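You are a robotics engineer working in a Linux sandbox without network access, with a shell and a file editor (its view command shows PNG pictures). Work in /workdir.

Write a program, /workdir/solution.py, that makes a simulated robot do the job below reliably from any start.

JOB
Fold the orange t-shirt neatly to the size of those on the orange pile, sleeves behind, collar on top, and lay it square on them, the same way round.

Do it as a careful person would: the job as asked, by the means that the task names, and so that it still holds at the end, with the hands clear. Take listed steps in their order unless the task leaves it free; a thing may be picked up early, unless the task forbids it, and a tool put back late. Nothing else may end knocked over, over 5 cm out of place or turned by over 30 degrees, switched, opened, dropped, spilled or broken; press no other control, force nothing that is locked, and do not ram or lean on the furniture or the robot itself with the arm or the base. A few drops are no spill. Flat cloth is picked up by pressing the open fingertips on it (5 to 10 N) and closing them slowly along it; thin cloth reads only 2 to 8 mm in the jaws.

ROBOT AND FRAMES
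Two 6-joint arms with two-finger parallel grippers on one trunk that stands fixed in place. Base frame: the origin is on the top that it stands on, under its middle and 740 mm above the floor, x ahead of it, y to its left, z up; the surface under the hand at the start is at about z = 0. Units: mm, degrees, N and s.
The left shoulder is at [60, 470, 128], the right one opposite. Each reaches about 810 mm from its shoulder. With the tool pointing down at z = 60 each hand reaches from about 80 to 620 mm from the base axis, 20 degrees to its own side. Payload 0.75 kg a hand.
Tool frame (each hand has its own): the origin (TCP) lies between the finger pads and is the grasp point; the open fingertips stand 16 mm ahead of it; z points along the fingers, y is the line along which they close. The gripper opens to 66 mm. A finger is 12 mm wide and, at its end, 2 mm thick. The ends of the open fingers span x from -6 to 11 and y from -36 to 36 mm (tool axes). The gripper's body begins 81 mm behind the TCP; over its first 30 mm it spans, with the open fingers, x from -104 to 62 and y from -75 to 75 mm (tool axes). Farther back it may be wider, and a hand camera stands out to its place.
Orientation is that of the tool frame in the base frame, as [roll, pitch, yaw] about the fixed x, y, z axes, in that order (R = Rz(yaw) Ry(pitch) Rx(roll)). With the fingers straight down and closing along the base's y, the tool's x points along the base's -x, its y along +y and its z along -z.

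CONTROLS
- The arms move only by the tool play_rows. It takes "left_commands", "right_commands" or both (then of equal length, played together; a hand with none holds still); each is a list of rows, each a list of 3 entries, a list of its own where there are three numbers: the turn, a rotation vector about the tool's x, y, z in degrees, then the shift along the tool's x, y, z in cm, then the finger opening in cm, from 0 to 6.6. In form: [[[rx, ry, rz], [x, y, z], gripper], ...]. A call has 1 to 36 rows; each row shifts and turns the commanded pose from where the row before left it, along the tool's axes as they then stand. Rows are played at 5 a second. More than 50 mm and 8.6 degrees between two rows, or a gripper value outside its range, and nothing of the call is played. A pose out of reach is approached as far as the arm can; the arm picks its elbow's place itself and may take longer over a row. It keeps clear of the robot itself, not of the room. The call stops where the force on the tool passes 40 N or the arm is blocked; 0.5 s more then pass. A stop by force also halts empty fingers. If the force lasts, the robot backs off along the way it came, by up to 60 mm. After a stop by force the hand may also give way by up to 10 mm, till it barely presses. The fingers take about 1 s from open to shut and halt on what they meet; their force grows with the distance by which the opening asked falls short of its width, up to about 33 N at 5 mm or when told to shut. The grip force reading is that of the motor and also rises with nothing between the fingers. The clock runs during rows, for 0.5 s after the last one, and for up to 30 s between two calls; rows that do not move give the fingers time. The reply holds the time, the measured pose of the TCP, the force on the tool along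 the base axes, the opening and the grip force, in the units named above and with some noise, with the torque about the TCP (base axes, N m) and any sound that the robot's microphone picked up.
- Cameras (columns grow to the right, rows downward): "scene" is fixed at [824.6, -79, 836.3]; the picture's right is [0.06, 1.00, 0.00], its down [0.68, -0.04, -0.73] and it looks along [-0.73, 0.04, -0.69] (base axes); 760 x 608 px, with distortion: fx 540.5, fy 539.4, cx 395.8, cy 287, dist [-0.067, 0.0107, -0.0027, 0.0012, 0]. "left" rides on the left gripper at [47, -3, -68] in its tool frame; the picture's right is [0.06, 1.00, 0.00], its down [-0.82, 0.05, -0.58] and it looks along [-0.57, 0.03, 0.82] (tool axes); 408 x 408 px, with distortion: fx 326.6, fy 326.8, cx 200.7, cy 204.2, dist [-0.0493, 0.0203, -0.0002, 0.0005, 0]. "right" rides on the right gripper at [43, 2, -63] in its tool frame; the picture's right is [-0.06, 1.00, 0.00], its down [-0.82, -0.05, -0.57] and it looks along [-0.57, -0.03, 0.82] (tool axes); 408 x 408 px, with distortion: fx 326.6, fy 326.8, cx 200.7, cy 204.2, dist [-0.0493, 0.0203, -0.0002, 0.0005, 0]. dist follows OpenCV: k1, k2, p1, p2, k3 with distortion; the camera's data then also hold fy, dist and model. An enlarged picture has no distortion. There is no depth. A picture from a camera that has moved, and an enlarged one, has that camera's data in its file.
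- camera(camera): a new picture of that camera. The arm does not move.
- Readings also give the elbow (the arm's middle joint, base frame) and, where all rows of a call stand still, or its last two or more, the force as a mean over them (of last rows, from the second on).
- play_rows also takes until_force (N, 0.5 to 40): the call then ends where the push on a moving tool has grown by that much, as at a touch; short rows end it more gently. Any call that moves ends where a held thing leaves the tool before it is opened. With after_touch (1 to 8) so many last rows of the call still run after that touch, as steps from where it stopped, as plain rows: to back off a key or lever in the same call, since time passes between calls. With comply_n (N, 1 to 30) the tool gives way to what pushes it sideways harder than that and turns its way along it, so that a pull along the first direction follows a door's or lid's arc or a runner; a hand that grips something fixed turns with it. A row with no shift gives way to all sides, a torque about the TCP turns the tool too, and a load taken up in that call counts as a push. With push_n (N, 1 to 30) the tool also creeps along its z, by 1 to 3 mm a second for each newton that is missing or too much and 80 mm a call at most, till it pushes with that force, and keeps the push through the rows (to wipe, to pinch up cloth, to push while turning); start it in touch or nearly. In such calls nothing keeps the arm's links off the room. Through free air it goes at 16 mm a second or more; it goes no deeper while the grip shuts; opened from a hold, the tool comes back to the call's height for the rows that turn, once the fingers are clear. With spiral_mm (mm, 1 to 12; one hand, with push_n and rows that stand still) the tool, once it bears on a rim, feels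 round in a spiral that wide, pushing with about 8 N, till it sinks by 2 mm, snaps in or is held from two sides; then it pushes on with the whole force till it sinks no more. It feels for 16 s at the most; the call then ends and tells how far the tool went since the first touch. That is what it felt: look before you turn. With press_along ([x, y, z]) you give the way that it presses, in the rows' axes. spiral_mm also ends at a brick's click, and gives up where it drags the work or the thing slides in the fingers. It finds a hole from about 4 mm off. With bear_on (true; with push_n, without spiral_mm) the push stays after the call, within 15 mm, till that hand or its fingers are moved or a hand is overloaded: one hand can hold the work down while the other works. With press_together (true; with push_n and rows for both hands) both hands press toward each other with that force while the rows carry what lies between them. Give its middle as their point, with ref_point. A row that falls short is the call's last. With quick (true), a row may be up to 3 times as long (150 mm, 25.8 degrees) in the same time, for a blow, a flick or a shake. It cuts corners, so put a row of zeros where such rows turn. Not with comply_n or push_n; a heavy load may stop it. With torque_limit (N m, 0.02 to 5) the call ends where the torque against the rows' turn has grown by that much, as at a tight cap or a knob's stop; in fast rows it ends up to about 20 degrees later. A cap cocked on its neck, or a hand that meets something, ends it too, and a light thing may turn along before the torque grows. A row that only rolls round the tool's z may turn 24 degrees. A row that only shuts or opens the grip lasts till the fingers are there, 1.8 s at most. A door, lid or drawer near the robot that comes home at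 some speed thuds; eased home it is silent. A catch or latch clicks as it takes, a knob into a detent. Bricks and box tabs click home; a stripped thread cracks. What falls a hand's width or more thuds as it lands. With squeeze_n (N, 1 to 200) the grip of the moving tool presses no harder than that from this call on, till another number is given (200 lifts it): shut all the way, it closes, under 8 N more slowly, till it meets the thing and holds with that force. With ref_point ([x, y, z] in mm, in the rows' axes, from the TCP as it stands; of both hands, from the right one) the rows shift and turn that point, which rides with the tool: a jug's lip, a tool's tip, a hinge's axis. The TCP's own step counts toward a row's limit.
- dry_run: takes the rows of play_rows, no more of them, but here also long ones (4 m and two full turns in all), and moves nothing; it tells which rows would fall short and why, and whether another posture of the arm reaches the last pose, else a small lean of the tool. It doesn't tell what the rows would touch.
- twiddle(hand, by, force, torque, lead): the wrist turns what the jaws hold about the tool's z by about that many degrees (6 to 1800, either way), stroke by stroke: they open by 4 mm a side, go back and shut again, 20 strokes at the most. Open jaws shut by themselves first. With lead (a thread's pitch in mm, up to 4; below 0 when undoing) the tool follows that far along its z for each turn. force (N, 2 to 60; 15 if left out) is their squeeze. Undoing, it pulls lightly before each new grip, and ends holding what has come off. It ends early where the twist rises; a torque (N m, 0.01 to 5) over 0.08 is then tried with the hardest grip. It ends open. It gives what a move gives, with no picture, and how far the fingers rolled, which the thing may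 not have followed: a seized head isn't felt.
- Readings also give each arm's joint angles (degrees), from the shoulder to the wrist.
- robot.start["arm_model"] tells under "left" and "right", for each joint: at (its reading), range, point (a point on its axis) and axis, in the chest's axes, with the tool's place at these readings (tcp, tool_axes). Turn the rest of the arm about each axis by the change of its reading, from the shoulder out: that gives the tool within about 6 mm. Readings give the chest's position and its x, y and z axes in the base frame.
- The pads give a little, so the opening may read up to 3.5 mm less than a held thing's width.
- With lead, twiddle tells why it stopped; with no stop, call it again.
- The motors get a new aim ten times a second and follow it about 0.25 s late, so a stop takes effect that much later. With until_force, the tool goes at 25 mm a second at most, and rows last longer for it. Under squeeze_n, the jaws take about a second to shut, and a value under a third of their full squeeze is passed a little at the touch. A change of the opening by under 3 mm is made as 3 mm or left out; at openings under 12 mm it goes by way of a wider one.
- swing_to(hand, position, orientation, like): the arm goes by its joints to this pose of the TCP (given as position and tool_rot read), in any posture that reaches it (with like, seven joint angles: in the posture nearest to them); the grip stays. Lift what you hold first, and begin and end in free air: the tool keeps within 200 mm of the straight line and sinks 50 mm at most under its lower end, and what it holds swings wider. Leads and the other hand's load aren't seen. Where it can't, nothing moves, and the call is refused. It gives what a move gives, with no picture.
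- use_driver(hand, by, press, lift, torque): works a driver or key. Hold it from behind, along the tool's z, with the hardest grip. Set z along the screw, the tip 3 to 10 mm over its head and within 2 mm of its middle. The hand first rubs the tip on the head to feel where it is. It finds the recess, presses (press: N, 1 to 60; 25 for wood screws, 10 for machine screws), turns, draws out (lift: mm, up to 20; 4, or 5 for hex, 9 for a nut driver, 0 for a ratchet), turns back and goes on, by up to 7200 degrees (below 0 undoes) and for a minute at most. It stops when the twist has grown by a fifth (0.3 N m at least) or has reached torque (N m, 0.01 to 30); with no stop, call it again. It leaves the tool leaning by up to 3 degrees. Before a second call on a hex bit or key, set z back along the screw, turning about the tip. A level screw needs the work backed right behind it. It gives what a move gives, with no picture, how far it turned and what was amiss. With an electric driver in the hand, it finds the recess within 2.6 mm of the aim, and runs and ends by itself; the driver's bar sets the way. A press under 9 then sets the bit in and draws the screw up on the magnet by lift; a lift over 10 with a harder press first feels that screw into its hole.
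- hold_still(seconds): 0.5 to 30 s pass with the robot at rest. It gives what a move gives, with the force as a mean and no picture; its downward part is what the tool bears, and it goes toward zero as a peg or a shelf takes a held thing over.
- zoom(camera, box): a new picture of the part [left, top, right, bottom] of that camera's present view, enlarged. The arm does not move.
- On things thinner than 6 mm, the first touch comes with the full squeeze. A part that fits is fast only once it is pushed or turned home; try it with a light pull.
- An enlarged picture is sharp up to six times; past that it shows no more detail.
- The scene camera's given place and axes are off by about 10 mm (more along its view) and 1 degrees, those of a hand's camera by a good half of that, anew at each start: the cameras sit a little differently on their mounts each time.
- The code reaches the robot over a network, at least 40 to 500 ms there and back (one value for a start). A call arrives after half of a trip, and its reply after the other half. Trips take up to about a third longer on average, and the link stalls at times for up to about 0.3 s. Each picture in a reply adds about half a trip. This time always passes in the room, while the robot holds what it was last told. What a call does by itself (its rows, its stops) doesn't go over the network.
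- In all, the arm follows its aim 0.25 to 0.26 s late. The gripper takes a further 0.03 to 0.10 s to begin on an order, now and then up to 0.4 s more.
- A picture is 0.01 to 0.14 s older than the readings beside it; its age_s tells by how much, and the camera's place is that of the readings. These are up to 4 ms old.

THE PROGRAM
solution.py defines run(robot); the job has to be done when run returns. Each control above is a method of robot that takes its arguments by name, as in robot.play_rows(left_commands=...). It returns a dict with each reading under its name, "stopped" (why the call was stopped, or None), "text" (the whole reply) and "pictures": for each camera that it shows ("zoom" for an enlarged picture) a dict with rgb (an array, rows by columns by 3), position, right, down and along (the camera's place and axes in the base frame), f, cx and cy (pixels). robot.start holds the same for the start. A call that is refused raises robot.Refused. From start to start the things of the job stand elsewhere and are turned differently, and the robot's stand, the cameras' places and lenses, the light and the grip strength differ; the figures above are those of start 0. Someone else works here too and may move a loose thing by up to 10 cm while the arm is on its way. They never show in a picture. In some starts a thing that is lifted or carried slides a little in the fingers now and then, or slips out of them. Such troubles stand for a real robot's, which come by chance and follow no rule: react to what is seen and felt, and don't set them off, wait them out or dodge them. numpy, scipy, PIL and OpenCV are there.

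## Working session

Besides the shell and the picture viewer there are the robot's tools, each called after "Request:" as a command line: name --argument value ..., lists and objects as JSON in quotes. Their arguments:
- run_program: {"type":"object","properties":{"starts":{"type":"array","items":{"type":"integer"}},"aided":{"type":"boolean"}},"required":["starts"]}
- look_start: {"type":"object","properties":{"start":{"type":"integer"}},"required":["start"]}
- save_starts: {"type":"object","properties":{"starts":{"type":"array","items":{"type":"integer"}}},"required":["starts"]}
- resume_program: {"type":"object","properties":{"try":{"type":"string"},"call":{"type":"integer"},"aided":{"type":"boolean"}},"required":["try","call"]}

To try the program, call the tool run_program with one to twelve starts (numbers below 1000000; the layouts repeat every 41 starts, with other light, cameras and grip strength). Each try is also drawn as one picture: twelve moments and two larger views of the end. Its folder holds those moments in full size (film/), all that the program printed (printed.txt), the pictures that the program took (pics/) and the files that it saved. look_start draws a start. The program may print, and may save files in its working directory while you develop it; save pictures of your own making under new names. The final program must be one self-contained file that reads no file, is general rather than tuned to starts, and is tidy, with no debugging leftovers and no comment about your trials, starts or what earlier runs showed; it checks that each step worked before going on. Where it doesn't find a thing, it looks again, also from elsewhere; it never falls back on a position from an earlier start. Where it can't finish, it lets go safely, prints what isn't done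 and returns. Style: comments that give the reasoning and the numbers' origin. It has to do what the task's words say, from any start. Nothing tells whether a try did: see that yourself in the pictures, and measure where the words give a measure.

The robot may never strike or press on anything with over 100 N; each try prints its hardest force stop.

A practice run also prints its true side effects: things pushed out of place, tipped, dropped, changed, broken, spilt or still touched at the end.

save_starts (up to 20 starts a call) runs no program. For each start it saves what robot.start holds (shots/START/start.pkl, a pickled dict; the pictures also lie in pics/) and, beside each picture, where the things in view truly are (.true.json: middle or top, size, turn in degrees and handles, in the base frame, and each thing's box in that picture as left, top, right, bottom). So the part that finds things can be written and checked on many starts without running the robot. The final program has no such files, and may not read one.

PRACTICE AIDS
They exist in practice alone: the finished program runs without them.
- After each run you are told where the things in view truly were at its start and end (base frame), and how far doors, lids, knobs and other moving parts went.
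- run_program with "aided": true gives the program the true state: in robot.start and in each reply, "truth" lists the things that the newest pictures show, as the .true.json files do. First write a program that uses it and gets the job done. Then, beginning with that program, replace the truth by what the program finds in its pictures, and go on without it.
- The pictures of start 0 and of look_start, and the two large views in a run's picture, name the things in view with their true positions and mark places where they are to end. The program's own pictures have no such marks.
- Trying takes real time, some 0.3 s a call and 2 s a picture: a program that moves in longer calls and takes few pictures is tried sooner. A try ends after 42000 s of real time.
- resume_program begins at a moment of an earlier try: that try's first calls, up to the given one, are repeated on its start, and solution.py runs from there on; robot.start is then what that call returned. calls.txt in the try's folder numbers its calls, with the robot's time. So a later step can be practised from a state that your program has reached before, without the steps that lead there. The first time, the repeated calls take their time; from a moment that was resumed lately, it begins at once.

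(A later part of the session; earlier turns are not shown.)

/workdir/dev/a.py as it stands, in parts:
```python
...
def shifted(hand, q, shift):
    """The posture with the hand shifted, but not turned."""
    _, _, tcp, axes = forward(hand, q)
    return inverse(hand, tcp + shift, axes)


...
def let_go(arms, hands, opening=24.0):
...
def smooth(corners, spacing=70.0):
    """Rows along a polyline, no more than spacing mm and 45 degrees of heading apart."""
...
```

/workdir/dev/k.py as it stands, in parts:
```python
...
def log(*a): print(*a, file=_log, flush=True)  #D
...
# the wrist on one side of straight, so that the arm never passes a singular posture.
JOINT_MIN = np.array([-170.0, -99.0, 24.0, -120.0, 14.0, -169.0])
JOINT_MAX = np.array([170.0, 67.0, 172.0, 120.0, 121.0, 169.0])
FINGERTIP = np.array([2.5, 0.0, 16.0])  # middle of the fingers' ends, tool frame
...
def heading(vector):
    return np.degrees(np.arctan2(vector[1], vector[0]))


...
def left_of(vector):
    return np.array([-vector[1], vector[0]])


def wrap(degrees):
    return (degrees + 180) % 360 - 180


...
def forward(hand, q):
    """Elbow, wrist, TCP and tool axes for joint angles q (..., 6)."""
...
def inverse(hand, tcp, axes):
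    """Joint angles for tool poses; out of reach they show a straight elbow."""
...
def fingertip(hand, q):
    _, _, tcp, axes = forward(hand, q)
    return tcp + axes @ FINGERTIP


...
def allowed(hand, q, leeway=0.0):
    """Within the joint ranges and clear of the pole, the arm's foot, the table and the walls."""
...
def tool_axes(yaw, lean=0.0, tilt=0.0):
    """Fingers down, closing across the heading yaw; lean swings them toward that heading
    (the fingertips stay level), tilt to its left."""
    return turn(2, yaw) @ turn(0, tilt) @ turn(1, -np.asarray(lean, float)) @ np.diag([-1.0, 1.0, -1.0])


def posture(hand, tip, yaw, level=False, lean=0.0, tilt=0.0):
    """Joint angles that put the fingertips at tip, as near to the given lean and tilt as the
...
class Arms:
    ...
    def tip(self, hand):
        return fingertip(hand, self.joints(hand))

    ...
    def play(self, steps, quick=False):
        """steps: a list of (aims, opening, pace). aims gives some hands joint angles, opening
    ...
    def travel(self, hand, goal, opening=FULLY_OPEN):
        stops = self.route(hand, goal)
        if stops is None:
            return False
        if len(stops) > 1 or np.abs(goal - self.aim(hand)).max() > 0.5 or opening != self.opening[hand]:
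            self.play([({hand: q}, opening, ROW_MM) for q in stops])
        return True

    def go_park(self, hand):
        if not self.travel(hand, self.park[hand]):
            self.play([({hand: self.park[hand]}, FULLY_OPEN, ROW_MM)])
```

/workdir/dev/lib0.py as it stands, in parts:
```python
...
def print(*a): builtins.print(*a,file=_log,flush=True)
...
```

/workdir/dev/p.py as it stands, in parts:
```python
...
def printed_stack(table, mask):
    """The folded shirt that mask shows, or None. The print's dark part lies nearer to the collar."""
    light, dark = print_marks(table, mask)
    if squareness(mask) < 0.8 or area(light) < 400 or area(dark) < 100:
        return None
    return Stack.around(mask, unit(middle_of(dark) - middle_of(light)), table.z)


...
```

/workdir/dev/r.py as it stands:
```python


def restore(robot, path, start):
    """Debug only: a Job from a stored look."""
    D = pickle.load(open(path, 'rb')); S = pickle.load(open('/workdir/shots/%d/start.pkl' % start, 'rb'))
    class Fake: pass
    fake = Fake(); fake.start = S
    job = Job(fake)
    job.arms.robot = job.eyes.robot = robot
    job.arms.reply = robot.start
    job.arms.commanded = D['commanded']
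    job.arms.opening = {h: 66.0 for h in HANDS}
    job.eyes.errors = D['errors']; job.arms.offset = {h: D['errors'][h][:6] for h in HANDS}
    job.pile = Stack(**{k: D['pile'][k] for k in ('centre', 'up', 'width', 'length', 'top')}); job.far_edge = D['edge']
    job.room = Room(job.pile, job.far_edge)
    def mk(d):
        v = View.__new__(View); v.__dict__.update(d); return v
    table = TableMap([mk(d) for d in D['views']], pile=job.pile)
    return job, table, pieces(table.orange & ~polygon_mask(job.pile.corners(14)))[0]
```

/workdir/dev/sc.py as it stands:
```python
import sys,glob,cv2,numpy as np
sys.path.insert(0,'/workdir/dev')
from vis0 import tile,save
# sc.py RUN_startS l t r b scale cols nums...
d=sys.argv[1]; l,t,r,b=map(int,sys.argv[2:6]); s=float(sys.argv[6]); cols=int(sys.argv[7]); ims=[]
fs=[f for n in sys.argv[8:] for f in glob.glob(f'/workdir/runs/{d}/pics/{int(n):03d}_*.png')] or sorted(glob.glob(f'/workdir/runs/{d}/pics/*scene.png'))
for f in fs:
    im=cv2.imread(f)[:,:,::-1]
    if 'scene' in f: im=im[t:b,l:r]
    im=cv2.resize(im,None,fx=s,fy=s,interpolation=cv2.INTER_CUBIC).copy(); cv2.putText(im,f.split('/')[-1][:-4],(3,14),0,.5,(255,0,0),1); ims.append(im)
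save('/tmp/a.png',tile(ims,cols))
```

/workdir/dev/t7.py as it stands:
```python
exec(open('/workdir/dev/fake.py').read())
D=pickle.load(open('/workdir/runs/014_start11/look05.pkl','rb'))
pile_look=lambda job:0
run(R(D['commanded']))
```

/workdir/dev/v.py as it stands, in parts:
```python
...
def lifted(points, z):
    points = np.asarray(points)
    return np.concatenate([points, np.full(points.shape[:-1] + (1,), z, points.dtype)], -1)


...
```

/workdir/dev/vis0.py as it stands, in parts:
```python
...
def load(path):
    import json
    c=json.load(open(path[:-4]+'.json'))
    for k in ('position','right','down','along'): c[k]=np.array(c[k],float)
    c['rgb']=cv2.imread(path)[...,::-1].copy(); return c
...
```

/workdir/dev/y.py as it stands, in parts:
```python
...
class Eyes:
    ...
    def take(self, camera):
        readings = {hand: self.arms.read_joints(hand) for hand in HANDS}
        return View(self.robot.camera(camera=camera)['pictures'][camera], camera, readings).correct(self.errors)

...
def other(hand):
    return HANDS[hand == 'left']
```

View /tmp/b.png

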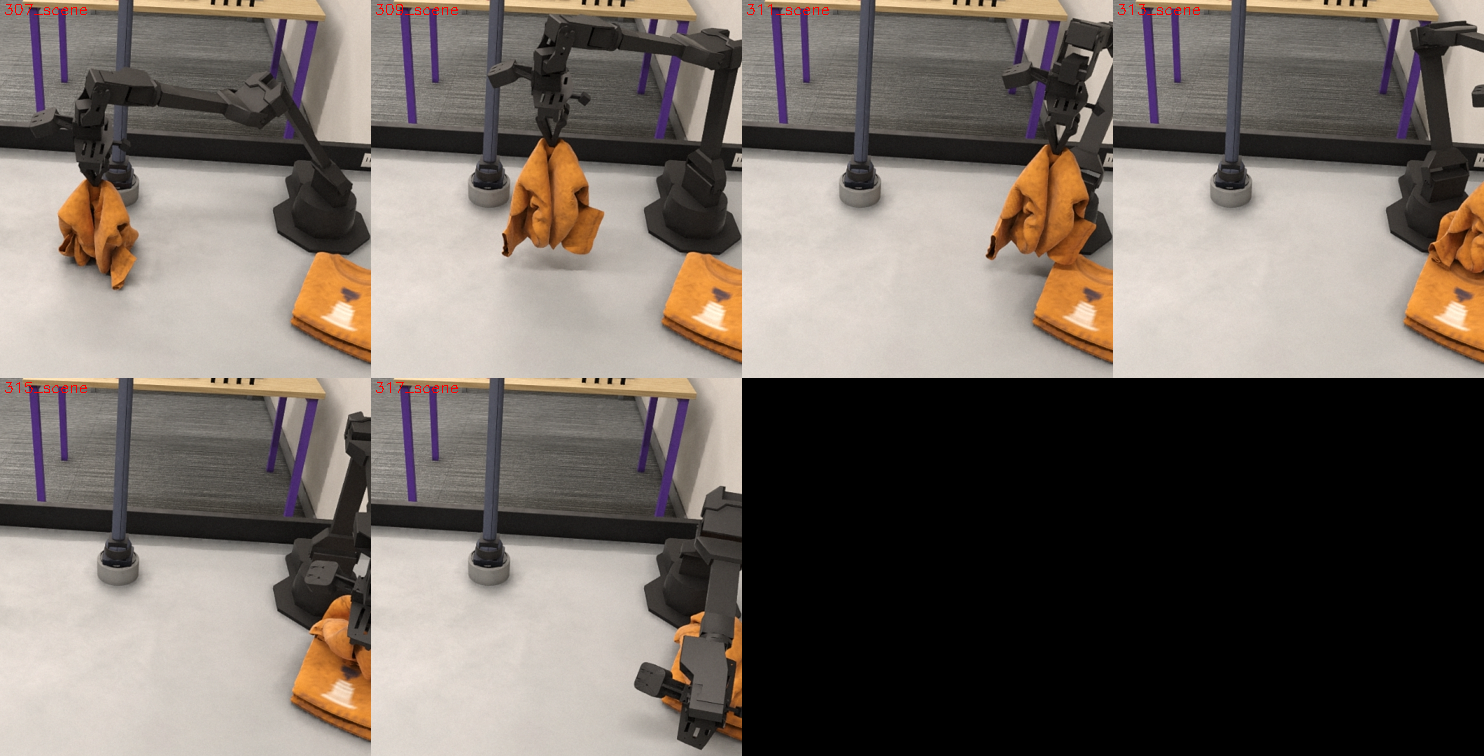

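View /tmp/a.png

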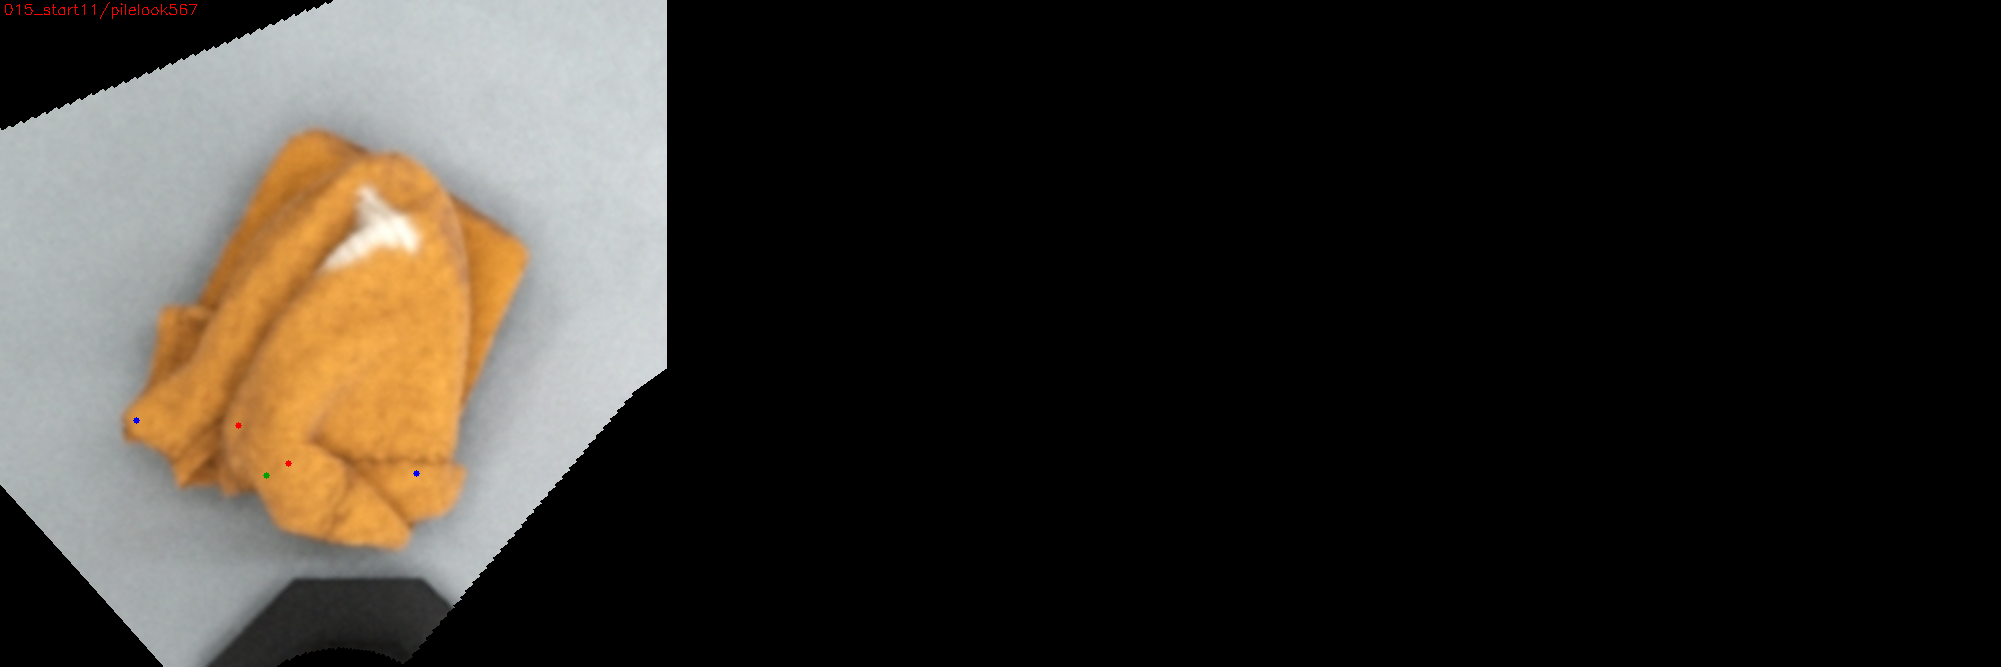

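```bash
cd /workdir/dev
ls -l --time-style=full-iso ../runs/015_start11 | head -12
cat > e9.py <<'E'


def scoop(job, hand, edge, out, depth=32.0, opening=60.0, tilt=-55.0, surface=0.0):
    arms = job.arms
    yaw = heading(out) - 90
    best = None
    for flip in (1, -1):
        axes = tool_axes(yaw + 90 * (1 - flip), 0.0, flip * tilt)
        upper = axes[:, 1] * np.sign(axes[2, 1])
        def q_at(s, z):
            return inverse(hand, lifted(edge + s * out, z) + upper * (opening / 2 + 1) - axes @ FINGERTIP, axes)
        qs = np.array([q_at(25, 80), q_at(25, 20), q_at(20, surface - 2), q_at(-depth, surface - 2)])
        log('scoop', flip, qs, allowed(hand, qs))
        if allowed(hand, qs).all() and (best is None or abs(qs[0, 5]) < abs(best[1][0, 5])): best = flip, qs
    flip, qs = best
    arms.go_park(other(hand))
    assert arms.travel(hand, qs[0], opening)
    arms.play([({hand: qs[1]}, None, 30)])
    lag = fingertip(hand, qs[1]) - arms.tip(hand)
    arms.play([({hand: shifted(hand, qs[2], lag)}, None, 14), ({hand: shifted(hand, qs[3], lag)}, None, 10)])
    job.eyes.take('scene'); job.eyes.take(hand)
    arms.play([({hand: shifted(hand, qs[3], lag)}, 0.0, 14)])
    job.eyes.take('scene')
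    return flip


def drag(job, hand, flip, way, pace=22.0, shots=3):
    qs = [posture(hand, r[:3], r[3] + 90 * (1 - flip), False, flip * r[4], flip * r[5]) for r in way]
    log('drag', np.array(qs), [np.degrees(np.arccos(-forward(hand, q)[3][2, 2])).round() for q in qs])
    for i in range(0, len(qs), shots):
        job.arms.play([({hand: q}, None, pace) for q in qs[i:i + shots]])
        job.eyes.take('scene')


def run(robot):
    job, table, mask = restore(robot, '/workdir/runs/014_start11/look05.pkl', 11)
    pack = printed_stack(table, mask); pile = job.pile
    out, last = -left_of(pack.up), -left_of(pile.up)
    edge = pack.centre + 96 * out
    flip = scoop(job, 'left', edge, out)
    grip = job.arms.tip('left')[:2]
    first = heading(out) - 90; final = first + wrap(heading(last) - heading(out))
    at = lambda s: pile.centre + s * last
    way = smooth([[*grip, 35, first, 0, -55], [*at(-230), 45, final, 0, -55], [*at(-130), 100, final, 0, -55],
                  [*at(0), 95, final, 0, -50], [*at(pile.width / 2 - 25), pile.top + 25, final, 0, -45]], 50)
    drag(job, 'left', flip, way)
    let_go(job.arms, ['left'], 40.0)
    job.arms.go_park('left'); job.arms.go_park('right')
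    pile_look(job)
E
./build.sh k.py v.py c.py y.py p.py s.py a.py m.py r.py e8lib.py e9.py
rm -f /tmp/log.txt; python t7.py; cut -c1-250 /tmp/log.txt
```

```text
total 1668
-rw-r--r-- 1 agent agent    5701 1970-01-01 00:00:00.000000000 +0000 calls.txt
drwxr-xr-x 2 agent agent    4096 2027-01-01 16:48:49.855765090 +0000 film
-rw-r--r-- 1 agent agent 1114916 1970-01-01 00:00:00.000000000 +0000 film.png
-rw-r--r-- 1 agent agent    2281 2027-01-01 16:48:31.185670546 +0000 log.txt
drwxr-xr-x 2 agent agent    4096 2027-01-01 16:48:31.102417810 +0000 pics
-rw-r--r-- 1 agent agent  501206 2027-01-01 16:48:31.185670546 +0000 pilelook567.pkl
-rw-r--r-- 1 agent agent       0 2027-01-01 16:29:25.831611734 +0000 printed.txt
-rw-r--r-- 1 agent agent   61452 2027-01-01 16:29:25.488714834 +0000 solution.py
1314 ../solution.py
scoop 1 [[ -58.5   -6.5  139.2  -97.3   25.3   27.3]
 [ -58.5    4.8  142.7 -123.6   30.7   56.9]
 [ -59.1   10.1  142.4 -130.7   33.4   64.7]
 [ -64.2   15.4  132.6 -132.5   28.6   61.6]] [ True False False False]
scoop -1 [[ -59.5   -6.9  139.7  -98.4   24.6 -152.4]
 [ -59.5    4.4  143.2 -125.2   30.3 -122.2]
 [ -60.1    9.8  142.9 -132.4   33.2 -114.5]
 [ -65.1   15.1  133.1 -134.2   28.4 -117.5]] [ True False False False]
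Traceback (most recent call last):
  File "/workdir/dev/t7.py", line 4, in <module>
    run(R(D['commanded']))
    ~~~^^^^^^^^^^^^^^^^^^^
  File "<string>", line 1305, in run
  File "<string>", line 1280, in scoop
TypeError: cannot unpack non-iterable NoneType object
```

```bash
cd /workdir/dev; python - <<'E'
import pickle
S=pickle.load(open('/workdir/shots/11/start.pkl','rb'))
m=S['arm_model']['left']
print([(j.get('range')) for j in (m['joints'] if 'joints' in m else m.values()) if isinstance(j,dict)])
E
sed -i 's/JOINT_MIN = np.array(\[-170.0, -99.0, 24.0, -120.0/JOINT_MIN = np.array([-170.0, -99.0, 24.0, -160.0/; s/JOINT_MAX = np.array(\[170.0, 67.0, 172.0, 120.0/JOINT_MAX = np.array([170.0, 67.0, 172.0, 160.0/' k.py
./build.sh k.py v.py c.py y.py p.py s.py a.py m.py r.py e8lib.py e9.py
rm -f /tmp/log.txt; python t7.py; cut -c1-250 /tmp/log.txt
```

```text
[]
1314 ../solution.py
scoop 1 [[ -58.5   -6.5  139.2  -97.3   25.3   27.3]
 [ -58.5    4.8  142.7 -123.6   30.7   56.9]
 [ -59.1   10.1  142.4 -130.7   33.4   64.7]
 [ -64.2   15.4  132.6 -132.5   28.6   61.6]] [ True  True  True  True]
scoop -1 [[ -59.5   -6.9  139.7  -98.4   24.6 -152.4]
 [ -59.5    4.4  143.2 -125.2   30.3 -122.2]
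 [ -60.1    9.8  142.9 -132.4   33.2 -114.5]
 [ -65.1   15.1  133.1 -134.2   28.4 -117.5]] [ True  True  True  True]
  play t=7.3 rows 34 sim 7.3 real 0 l tip [186.5  83.9 105.4] err [0. 0. 0.] F [0 0 0] w 5.0/0
  play t=8.4 rows 3 sim 1.1 real 0 l tip [186.5  83.9  45.4] err [ 0.  0. -0.] F [0 0 0] w 5.0/0
  play t=10.5 rows 8 sim 2.1 real 0 l tip [186.8  26.9  23.4] err [0. 0. 0.] F [0 0 0] w 5.0/0
  play t=11.2 rows 1 sim 0.7 real 0 l tip [186.8  26.9  23.4] err [0. 0. 0.] F [0 0 0] w 5.0/0
drag [[ -64.2   13.2  132.4 -129.2   27.    57.8]
 [ -55.5    9.1  138.8 -113.9   34.7   53.6]
 [ -45.1    6.   143.2  -99.2   42.9   51.8]
 [ -33.5    4.   145.5  -84.7   51.4   51.9]
 [ -21.6    3.4  145.7  -70.9   60.1   53.6]
 [ -10.5    4.1  143.9  -58.2   68.2   56.6]
 [  -3.1    1.8  141.   -51.5   74.6   54.7]
 [   3.6    0.7  137.   -46.2   81.2   53.6]
 [   9.4    0.6  132.1  -42.    87.6   53.2]
 [  15.5    4.1  126.7  -37.    90.7   55.4]
 [  18.4    3.6  121.8  -30.2   89.3   54.3]
 [  16.1    8.1  111.9  -18.3   92.8   49.8]
 [  14.7   16.6  104.    -9.9   96.6   48.8]
 [  11.6   27.4   94.2    0.9  103.8   47.4]] [np.float64(55.0), np.float64(55.0), np.float64(55.0), np.float64(55.0), np.float64(55.0), np.float64(55.0), np.float64(55.0), np.float64(55.0), np.float64(55.0), np.float64(53.0), np.float64(45.0), np.fl
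  play t=13.1 rows 7 sim 1.9 real 0 l tip [198.5 123.6  39. ] err [ 0.  0. -0.] F [0 0 0] w 5.0/0
  play t=15.4 rows 9 sim 2.3 real 0 l tip [216.1 268.6  45. ] err [ 0.  0. -0.] F [0 0 0] w 5.0/0
  play t=17.1 rows 6 sim 1.7 real 0 l tip [259.7 358.6 100. ] err [ 0.  0. -0.] F [0 0 0] w 5.0/0
  play t=18.8 rows 6 sim 1.7 real 0 l tip [316.5 475.5  95. ] err [ 0.  0. -0.] F [0 0 0] w 5.0/0
  play t=20.1 rows 4 sim 1.3 real 0 l tip [344.7 533.5  60. ] err [ 0.  0. -0.] F [0 0 0] w 5.0/0
  play t=20.8 rows 1 sim 0.7 real 0 l tip [344.7 533.5  60. ] err [ 0.  0. -0.] F [0 0 0] w 5.0/0
  play t=22.1 rows 4 sim 1.3 real 0 l tip [344.7 533.5 140. ] err [ 0.  0. -0.] F [0 0 0] w 5.0/0
  play t=24.2 rows 8 sim 2.1 real 0 l tip [300. 420. 270.] err [0. 0. 0.] F [0 0 0] w 5.0/0
```

```bash
cd /workdir/dev; python - <<'E'
import pickle
S=pickle.load(open('/workdir/shots/11/start.pkl','rb'))
print(str(S['arm_model']['left'])[:900])
E
sed -i 's/at(pile.width \/ 2 - 25)/at(pile.width \/ 2 - 42)/' e9.py; ./build.sh k.py v.py c.py y.py p.py s.py a.py m.py r.py e8lib.py e9.py
```

```text
{'at': [50.59, 10.94, 0.0, 66.9, 0.07, 103.32, 50.3], 'range': [[-175.0, 175.0], [-104.0, 70.0], [0.0, 0.0], [2.0, 178.0], [-175.0, 175.0], [-105.0, 126.0], [-175.0, 175.0]], 'point': [[60.0, 470.0, -48.0], [60.0, 470.0, 0.0], [60.0, 470.0, 0.0], [133.3, 380.8, 283.3], [257.4, 229.8, 325.4], [319.5, 154.2, 346.4], [318.0, 155.8, 241.7]], 'axis': [[0.0, 0.0, -1.0], [0.7726, 0.6349, 0.0], [0.0, 0.0, 0.0], [0.7726, 0.6349, 0.0], [-0.6207, 0.7553, -0.2105], [0.7728, 0.6347, -0.0012], [0.0139, -0.015, 0.9998]], 'slides': [False, False, False, False, False, False, False], 'tcp': [316.8, 157.2, 146.7], 'tool_axes': [[-0.9999, 0.0044, 0.0132], [0.0046, 0.9999, 0.0149], [-0.0131, 0.015, -0.9998]]}
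1314 ../solution.py
```

Request:
resume_program --try "014_start11" --call 255 --aided true

```text
start 11: the program crashed; ended at 540 s after 3 calls; force stops 1, the hardest at 46 N; side effects: none; picture: runs/016_start11/film.png
truly, at the start (base frame, mm): orange t-shirt middle [423.0, -30.0, 28.0], its own corners (two of the hem, then the upper outer ends) [[484.0, -54.0, 2.0], [464.0, 36.0, 2.0], [437.0, 66.0, 1.0], [459.0, -116.0, 1.0]], the middle of its top edge [326.0, 0.0, 2.0], 21% lying open; folded orange t-shirt middle [316.0, 475.0, 31.0], turned 63.0 degrees; folded orange t-shirt middle [323.0, 476.0, 10.0], turned 61.0 degrees
truly, at the end (base frame, mm): orange t-shirt middle [201.0, -19.0, 16.0], its own corners (two of the hem, then the upper outer ends) [[147.0, -76.0, 14.0], [150.0, -7.0, 11.0], [201.0, 83.0, 1.0], [188.0, -79.0, 19.0]], the middle of its top edge [76.0, -15.0, 2.0], 28% lying open; folded orange t-shirt middle [316.0, 475.0, 31.0], turned 63.0 degrees; folded orange t-shirt middle [323.0, 476.0, 10.0], turned 61.0 degrees
Traceback (most recent call last):
  File "solution.py", line 1305, in run
    flip = scoop(job, 'left', edge, out)
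  File "solution.py", line 1285, in scoop
    arms.play([({hand: shifted(hand, qs[2], lag)}, None, 14), ({hand: shifted(hand, qs[3], lag)}, None, 10)])
    ~~~~~~~~~^^^^^^^^^^^^^^^^^^^^^^^^^^^^^^^^^^^^^^^^^^^^^^^^^^^^^^^^^^^^^^^^^^^^^^^^^^^^^^^^^^^^^^^^^^^^^^^^
  File "solution.py", line 228, in play
    raise Blocked(trouble)
<run_path>.Blocked: stopped in row 5 (left hand): the force on the tool passed its limit at 46 N (the readings are from after the stop); the commanded pose is now the measured one
```

```bash
cd /workdir/dev; cut -c1-200 ../runs/016_start11/log.txt | grep -v '^ \['; python sc.py 016_start11 230 130 760 540 0.75 4; cp /tmp/a.png /tmp/b.png; python big.py 0.6 200 1 016_start11:p
```

```text
scoop 1 [[ -58.5   -6.5  139.2  -97.3   25.3   27.3]
scoop -1 [[ -59.5   -6.9  139.7  -98.4   24.6 -152.4]
  play t=537.2 rows 34 sim 7.8 real 5 l tip [183.7  82.2 105.1] err [-2.7 -2.  -0.1] F [ 2.7 -5.5 -1.1] w 60.0/0
  play t=538.5 rows 3 sim 1.3 real 1 l tip [186.8  82.2  50.5] err [ 0.3 -1.8  5.1] F [ 0.8 -0.8  2.4] w 60.0/0
  play t=540.0 rows 8 sim 1.5 real 5 l tip [191.6  74.1  29.3] err [ 4.6 45.5 10.9] F [ 1.5 -3.9 -2.6] w 59.7/0
TROUBLE stopped in row 5 (left hand): the force on the tool passed its limit at 46 N (the readings are from after the stop); the commanded pose is now the measured one NoneTraceback (most recent call last):
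  File "/workdir/dev/sc.py", line 11, in <module>
    save('/tmp/a.png',tile(ims,cols))
                      ~~~~^^^^^^^^^^
  File "/workdir/dev/vis0.py", line 32, in tile
    h=max(i.shape[0] for i in ims); w=max(i.shape[1] for i in ims)
ValueError: max() iterable argument is empty
Traceback (most recent call last):
  File "/workdir/dev/big.py", line 28, in <module>
    save('/tmp/a.png',tile(ims,cols))
                      ~~~~^^^^^^^^^^
  File "/workdir/dev/vis0.py", line 32, in tile
    h=max(i.shape[0] for i in ims); w=max(i.shape[1] for i in ims)
ValueError: max() iterable argument is empty
```

View /tmp/b.png

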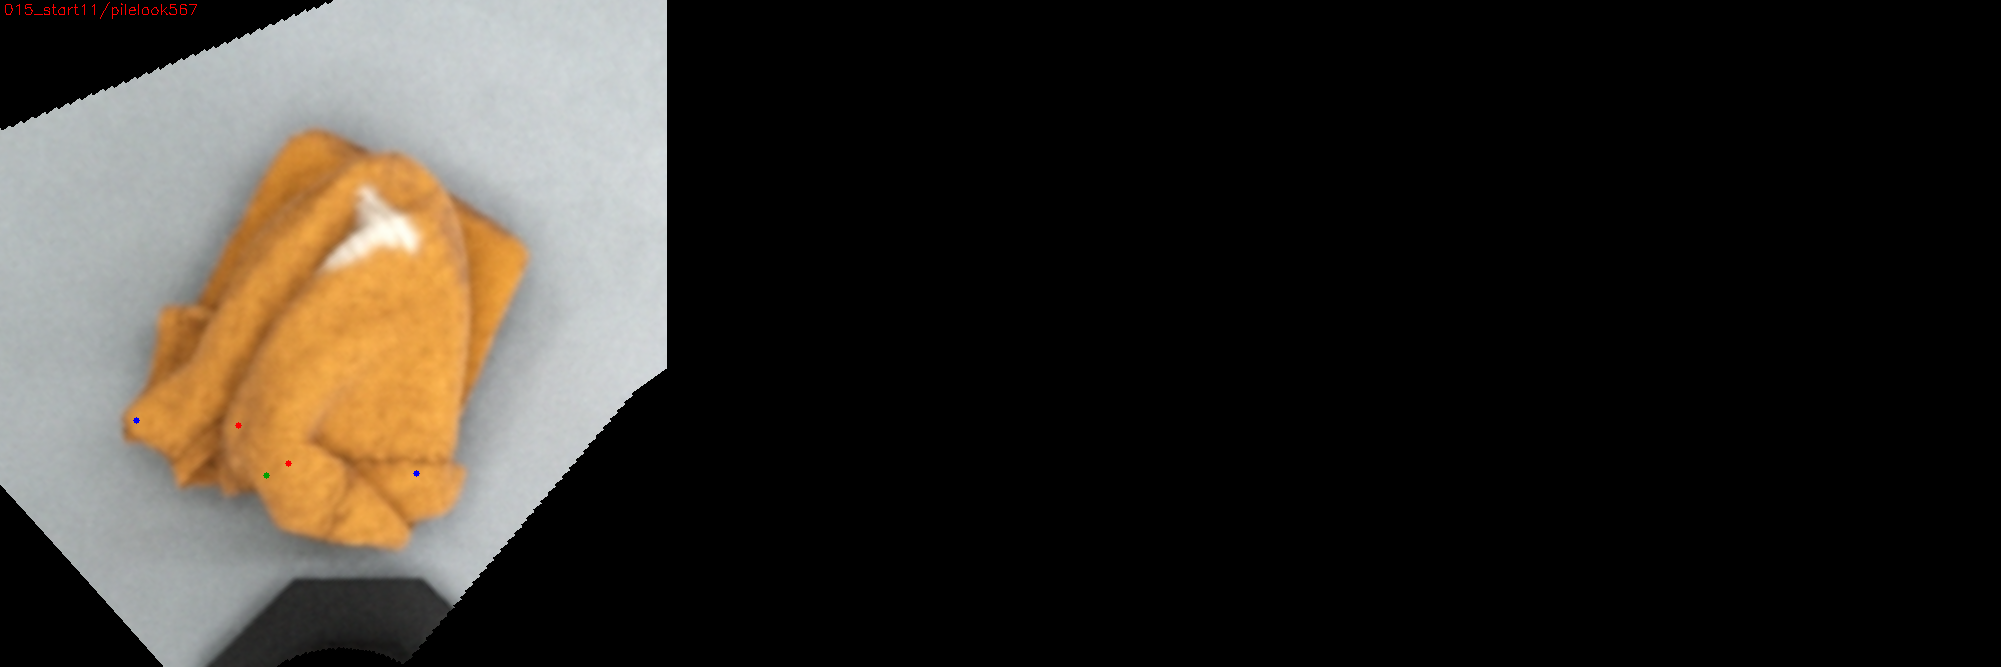

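View /tmp/a.png

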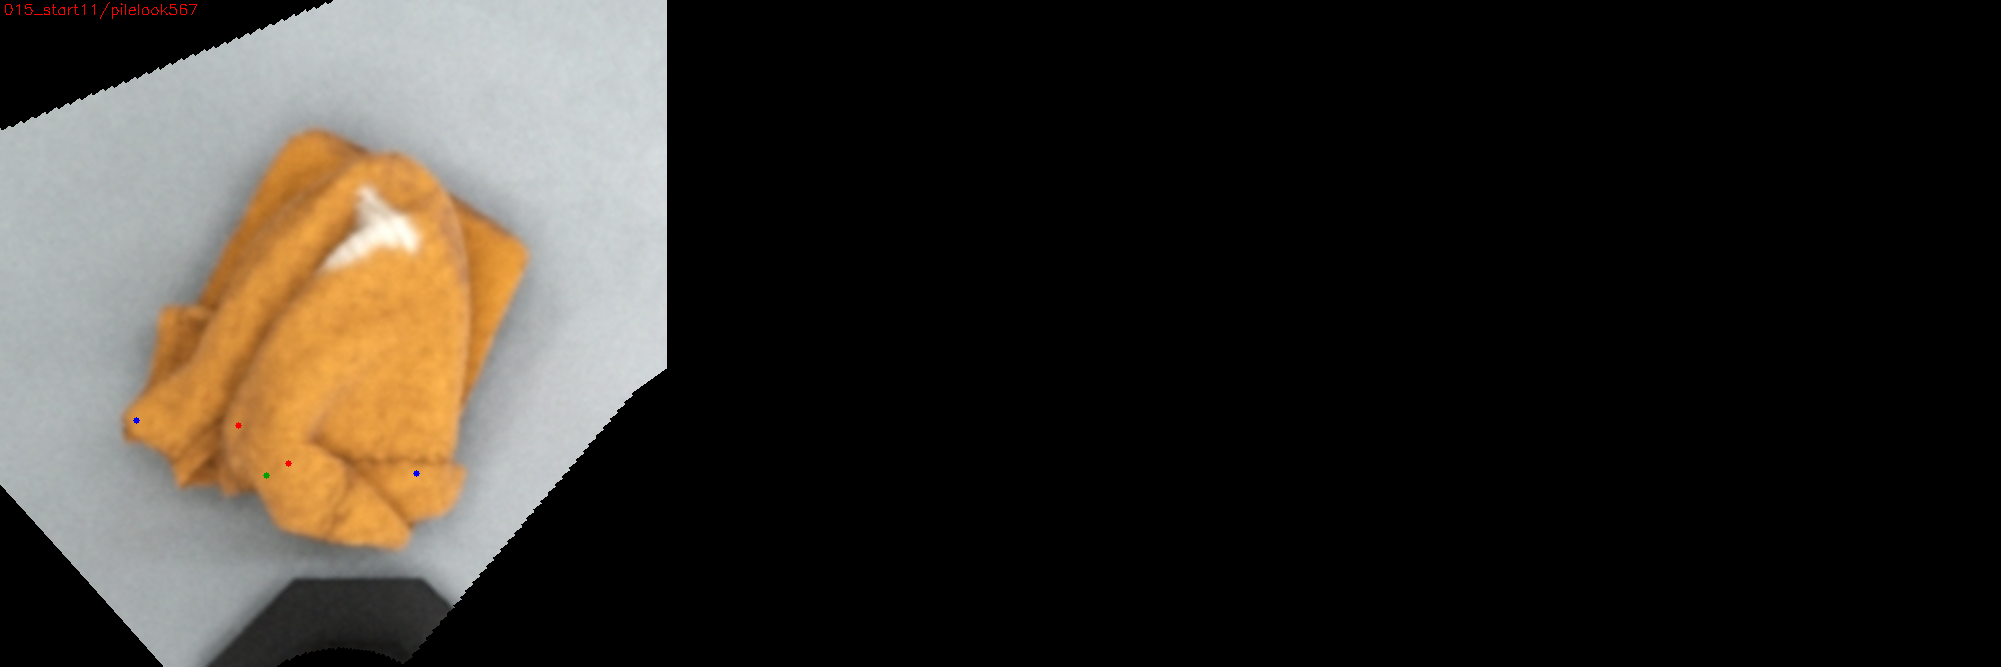

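```bash
cd /workdir/dev; python - <<'E'
s=open('e9.py').read()
old=s[s.index("        qs = np.array([q_at(25, 80)"):s.index("def drag(")]
new='''        qs = np.array([q_at(50, 80), q_at(50, 22), q_at(50, 0), q_at(-depth, 0)])
        log('scoop', flip, qs, allowed(hand, qs))
        if allowed(hand, qs).all() and (best is None or abs(qs[0, 5]) < abs(best[1][0, 5])): best = flip, qs
    flip, qs = best
    arms.go_park(other(hand))
    assert arms.travel(hand, qs[0], opening)
    arms.play([({hand: qs[1]}, None, 30)])
    lag = fingertip(hand, qs[1]) - arms.tip(hand)
    arms.play([({hand: shifted(hand, qs[2], lag + [0, 0, 0])}, None, 10)])
    level = arms.tip(hand)[2]
    goal = fingertip(hand, qs[2]); goal[2] = level + 2.0
    bias = np.array([0, 0, 3.0])
    for s in (38, 26, 12, -2, -17, -depth):
        want = goal + lifted((s - 50) * out, 0)
        q = shifted(hand, qs[2], want + bias - fingertip(hand, qs[2]))
        arms.play([({hand: q}, None, 8)])
        err = want - arms.tip(hand)
        log('glide', s, err)
        bias = bias + np.array([0.5, 0.5, 0.8]) * err
    job.eyes.take('scene'); job.eyes.take(hand)
    arms.play([({hand: q}, 0.0, 14)])
    job.eyes.take('scene')
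    return flip


'''
open('e9.py','w').write(s.replace(old,new))
E
cat > res.sh <<'E'
#!/bin/bash
# res.sh RUN_startS : log + combined picture of scene shots and the pile look
cd /workdir/dev; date; cut -c1-200 ../runs/$1/log.txt | grep -v '^ \[' | grep -v "${2:-^  play}"
rm -f /tmp/a.png /tmp/b.png; python sc.py $1 230 130 760 540 0.72 4 && cp /tmp/a.png /tmp/b.png; python big.py 0.7 190 1 $1:p
python - <<'P'
import cv2,numpy as np
a,b=cv2.imread('/tmp/a.png'),cv2.imread('/tmp/b.png')
w=max(a.shape[1],b.shape[1]); cv2.imwrite('/tmp/a.png',np.vstack([np.pad(i,((0,0),(0,w-i.shape[1]),(0,0))) for i in (b,a)]))
P
E
chmod +x res.sh; ./build.sh k.py v.py c.py y.py p.py s.py a.py m.py r.py e8lib.py e9.py; python t7.py
```

```text
1324 ../solution.py
```

Request:
resume_program --try "014_start11" --call 255 --aided true

```text
start 11: the program ran to its end; ended at 568 s after 29 calls; force stops 0; side effects: none; picture: runs/017_start11/film.png
truly, at the start (base frame, mm): orange t-shirt middle [423.0, -30.0, 28.0], its own corners (two of the hem, then the upper outer ends) [[484.0, -54.0, 2.0], [464.0, 36.0, 2.0], [437.0, 66.0, 1.0], [459.0, -116.0, 1.0]], the middle of its top edge [326.0, 0.0, 2.0], 21% lying open; folded orange t-shirt middle [316.0, 475.0, 31.0], turned 63.0 degrees; folded orange t-shirt middle [323.0, 476.0, 10.0], turned 61.0 degrees
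truly, at the end (base frame, mm): orange t-shirt middle [307.0, 454.0, 52.0], its own corners (two of the hem, then the upper outer ends) [[225.0, 445.0, 52.0], [280.0, 505.0, 54.0], [386.0, 534.0, 43.0], [253.0, 413.0, 43.0]], the middle of its top edge [232.0, 532.0, 43.0], 28% lying open
```

```bash
/workdir/dev/res.sh 017_start11 xxx
```

```text
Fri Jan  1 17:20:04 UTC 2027
scoop 1 [[ -55.2  -10.2  143.3  -95.1   27.8   27.3]
scoop -1 [[ -56.3  -10.7  143.8  -96.    27.  -152.5]
  play t=537.0 rows 34 sim 7.6 real 4 l tip [183.8 107.  105.6] err [-2.6 -2.1  0.2] F [ 3.1 -5.1 -0.8] w 60.0/0
  play t=538.0 rows 2 sim 1.0 real 1 l tip [185.1 107.4  53.1] err [-1.1 -1.7  5.8] F [ 0.4 -1.1  2.3] w 60.0/0
  play t=539.3 rows 3 sim 1.3 real 1 l tip [187.2 107.2  28.8] err [-0.4 -3.3  8.8] F [-3.4  9.3 14. ] w 59.2/0
  play t=540.5 rows 3 sim 1.2 real 1 l tip [185.7 100.2  30.1] err [-0.9  3.3 -3.6] F [-0.3  0.3 -5. ] w 60.0/0
glide 38 [ 0.8 -3.3  0.7]
  play t=541.6 rows 2 sim 1.1 real 1 l tip [186.6  85.4  35.7] err [-0.4  2.1  1.3] F [-1.4  4.2  1.1] w 60.0/0
glide 26 [-0.1 -0.5 -4.9]
  play t=542.6 rows 2 sim 1.0 real 1 l tip [186.5  71.3  32.7] err [-0.5  2.3  2.2] F [-1.   4.2  3.1] w 60.0/0
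glide 12 [ 0.1 -0.4 -1.9]
  play t=543.6 rows 2 sim 1.0 real 5 l tip [187.   57.   30.6] err [-0.2  2.1  1.7] F [-0.5  4.5  1.8] w 60.0/0
glide -2 [-0.4 -0.   0.2]
  play t=544.7 rows 2 sim 1.1 real 6 l tip [187.9  42.2  31. ] err [0.8 2.4 1.9] F [-1.6  4.9  0.5] w 60.0/0
glide -17 [-1.1 -0.3 -0.2]
  play t=545.7 rows 2 sim 1.0 real 6 l tip [186.5  27.   30.6] err [-0.1  2.3  1.6] F [-0.7  4.3  1.8] w 60.0/0
glide -32.0 [ 0.3 -0.1  0.3]
  play t=547.7 rows 1 sim 2.0 real 14 l tip [187.9  26.   30.5] err [1.1 1.4 1.5] F [-0.2  3.1  3.1] w 7.8/34
drag [[ -64.1   13.4  132.2 -128.8   27.    57.5]
  play t=550.0 rows 7 sim 2.3 real 21 l tip [199.7 120.   37.9] err [ 0.5 -3.1 -1. ] F [ 2.8 -3.8 -4.5] w 7.8/33
  play t=552.5 rows 9 sim 2.5 real 24 l tip [212.9 265.5  46.2] err [-3.2 -3.   1. ] F [-3.8 -0.2  0.8] w 7.8/33
  play t=554.5 rows 6 sim 2.0 real 19 l tip [256.7 354.1  98.6] err [-3.  -4.4 -1.7] F [-1.2 -1.2 -3.4] w 7.8/33
  play t=556.6 rows 6 sim 2.1 real 24 l tip [313.7 471.2  95. ] err [-2.9 -3.9 -0.1] F [-6.  -1.3 -1. ] w 7.8/32
  play t=558.2 rows 4 sim 1.6 real 20 l tip [335.2 511.2  59.9] err [-2.  -6.8 -0.1] F [-6.3 -2.3  2.9] w 7.8/33
  play t=559.6 rows 1 sim 1.4 real 12 l tip [335.3 513.3  59.4] err [-1.9 -4.9 -0.6] F [-5.8 -0.7  0.9] w 39.7/0
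  play t=561.0 rows 4 sim 1.4 real 12 l tip [336.4 514.4 131.6] err [-0.8 -3.8 -8.8] F [-0.1  0.3 -3.6] w 39.7/0
  play t=563.2 rows 8 sim 2.2 real 8 l tip [300.4 420.  269.3] err [ 0.6  0.3 -0.7] F [3.9 0.1 4.2] w 65.8/0
  play t=567.2 rows 16 sim 4.0 real 2 l tip [328.9 337.  497. ] err [-2.3  5.2  0.4] F [-3.8  2.3 -6.8] w 65.8/0
  play t=568.0 rows 1 sim 0.8 real 0 l tip [328.9 336.9 497.5] err [-2.3  5.1  0.8] F [-2.1  2.1 -8.6] w 65.8/0
PILE LOOK [{'name': 'orange t-shirt', 'centre': [307.0, 454.0, 52.0], 'corners': [[175.0, 469.0, 28.0], [303.0, 325.0, 28.0], [427.0, 466.0, 65.0], [285.0, 596.0, 51.0]], 'top_z': 86.0, 'own_corners':
```

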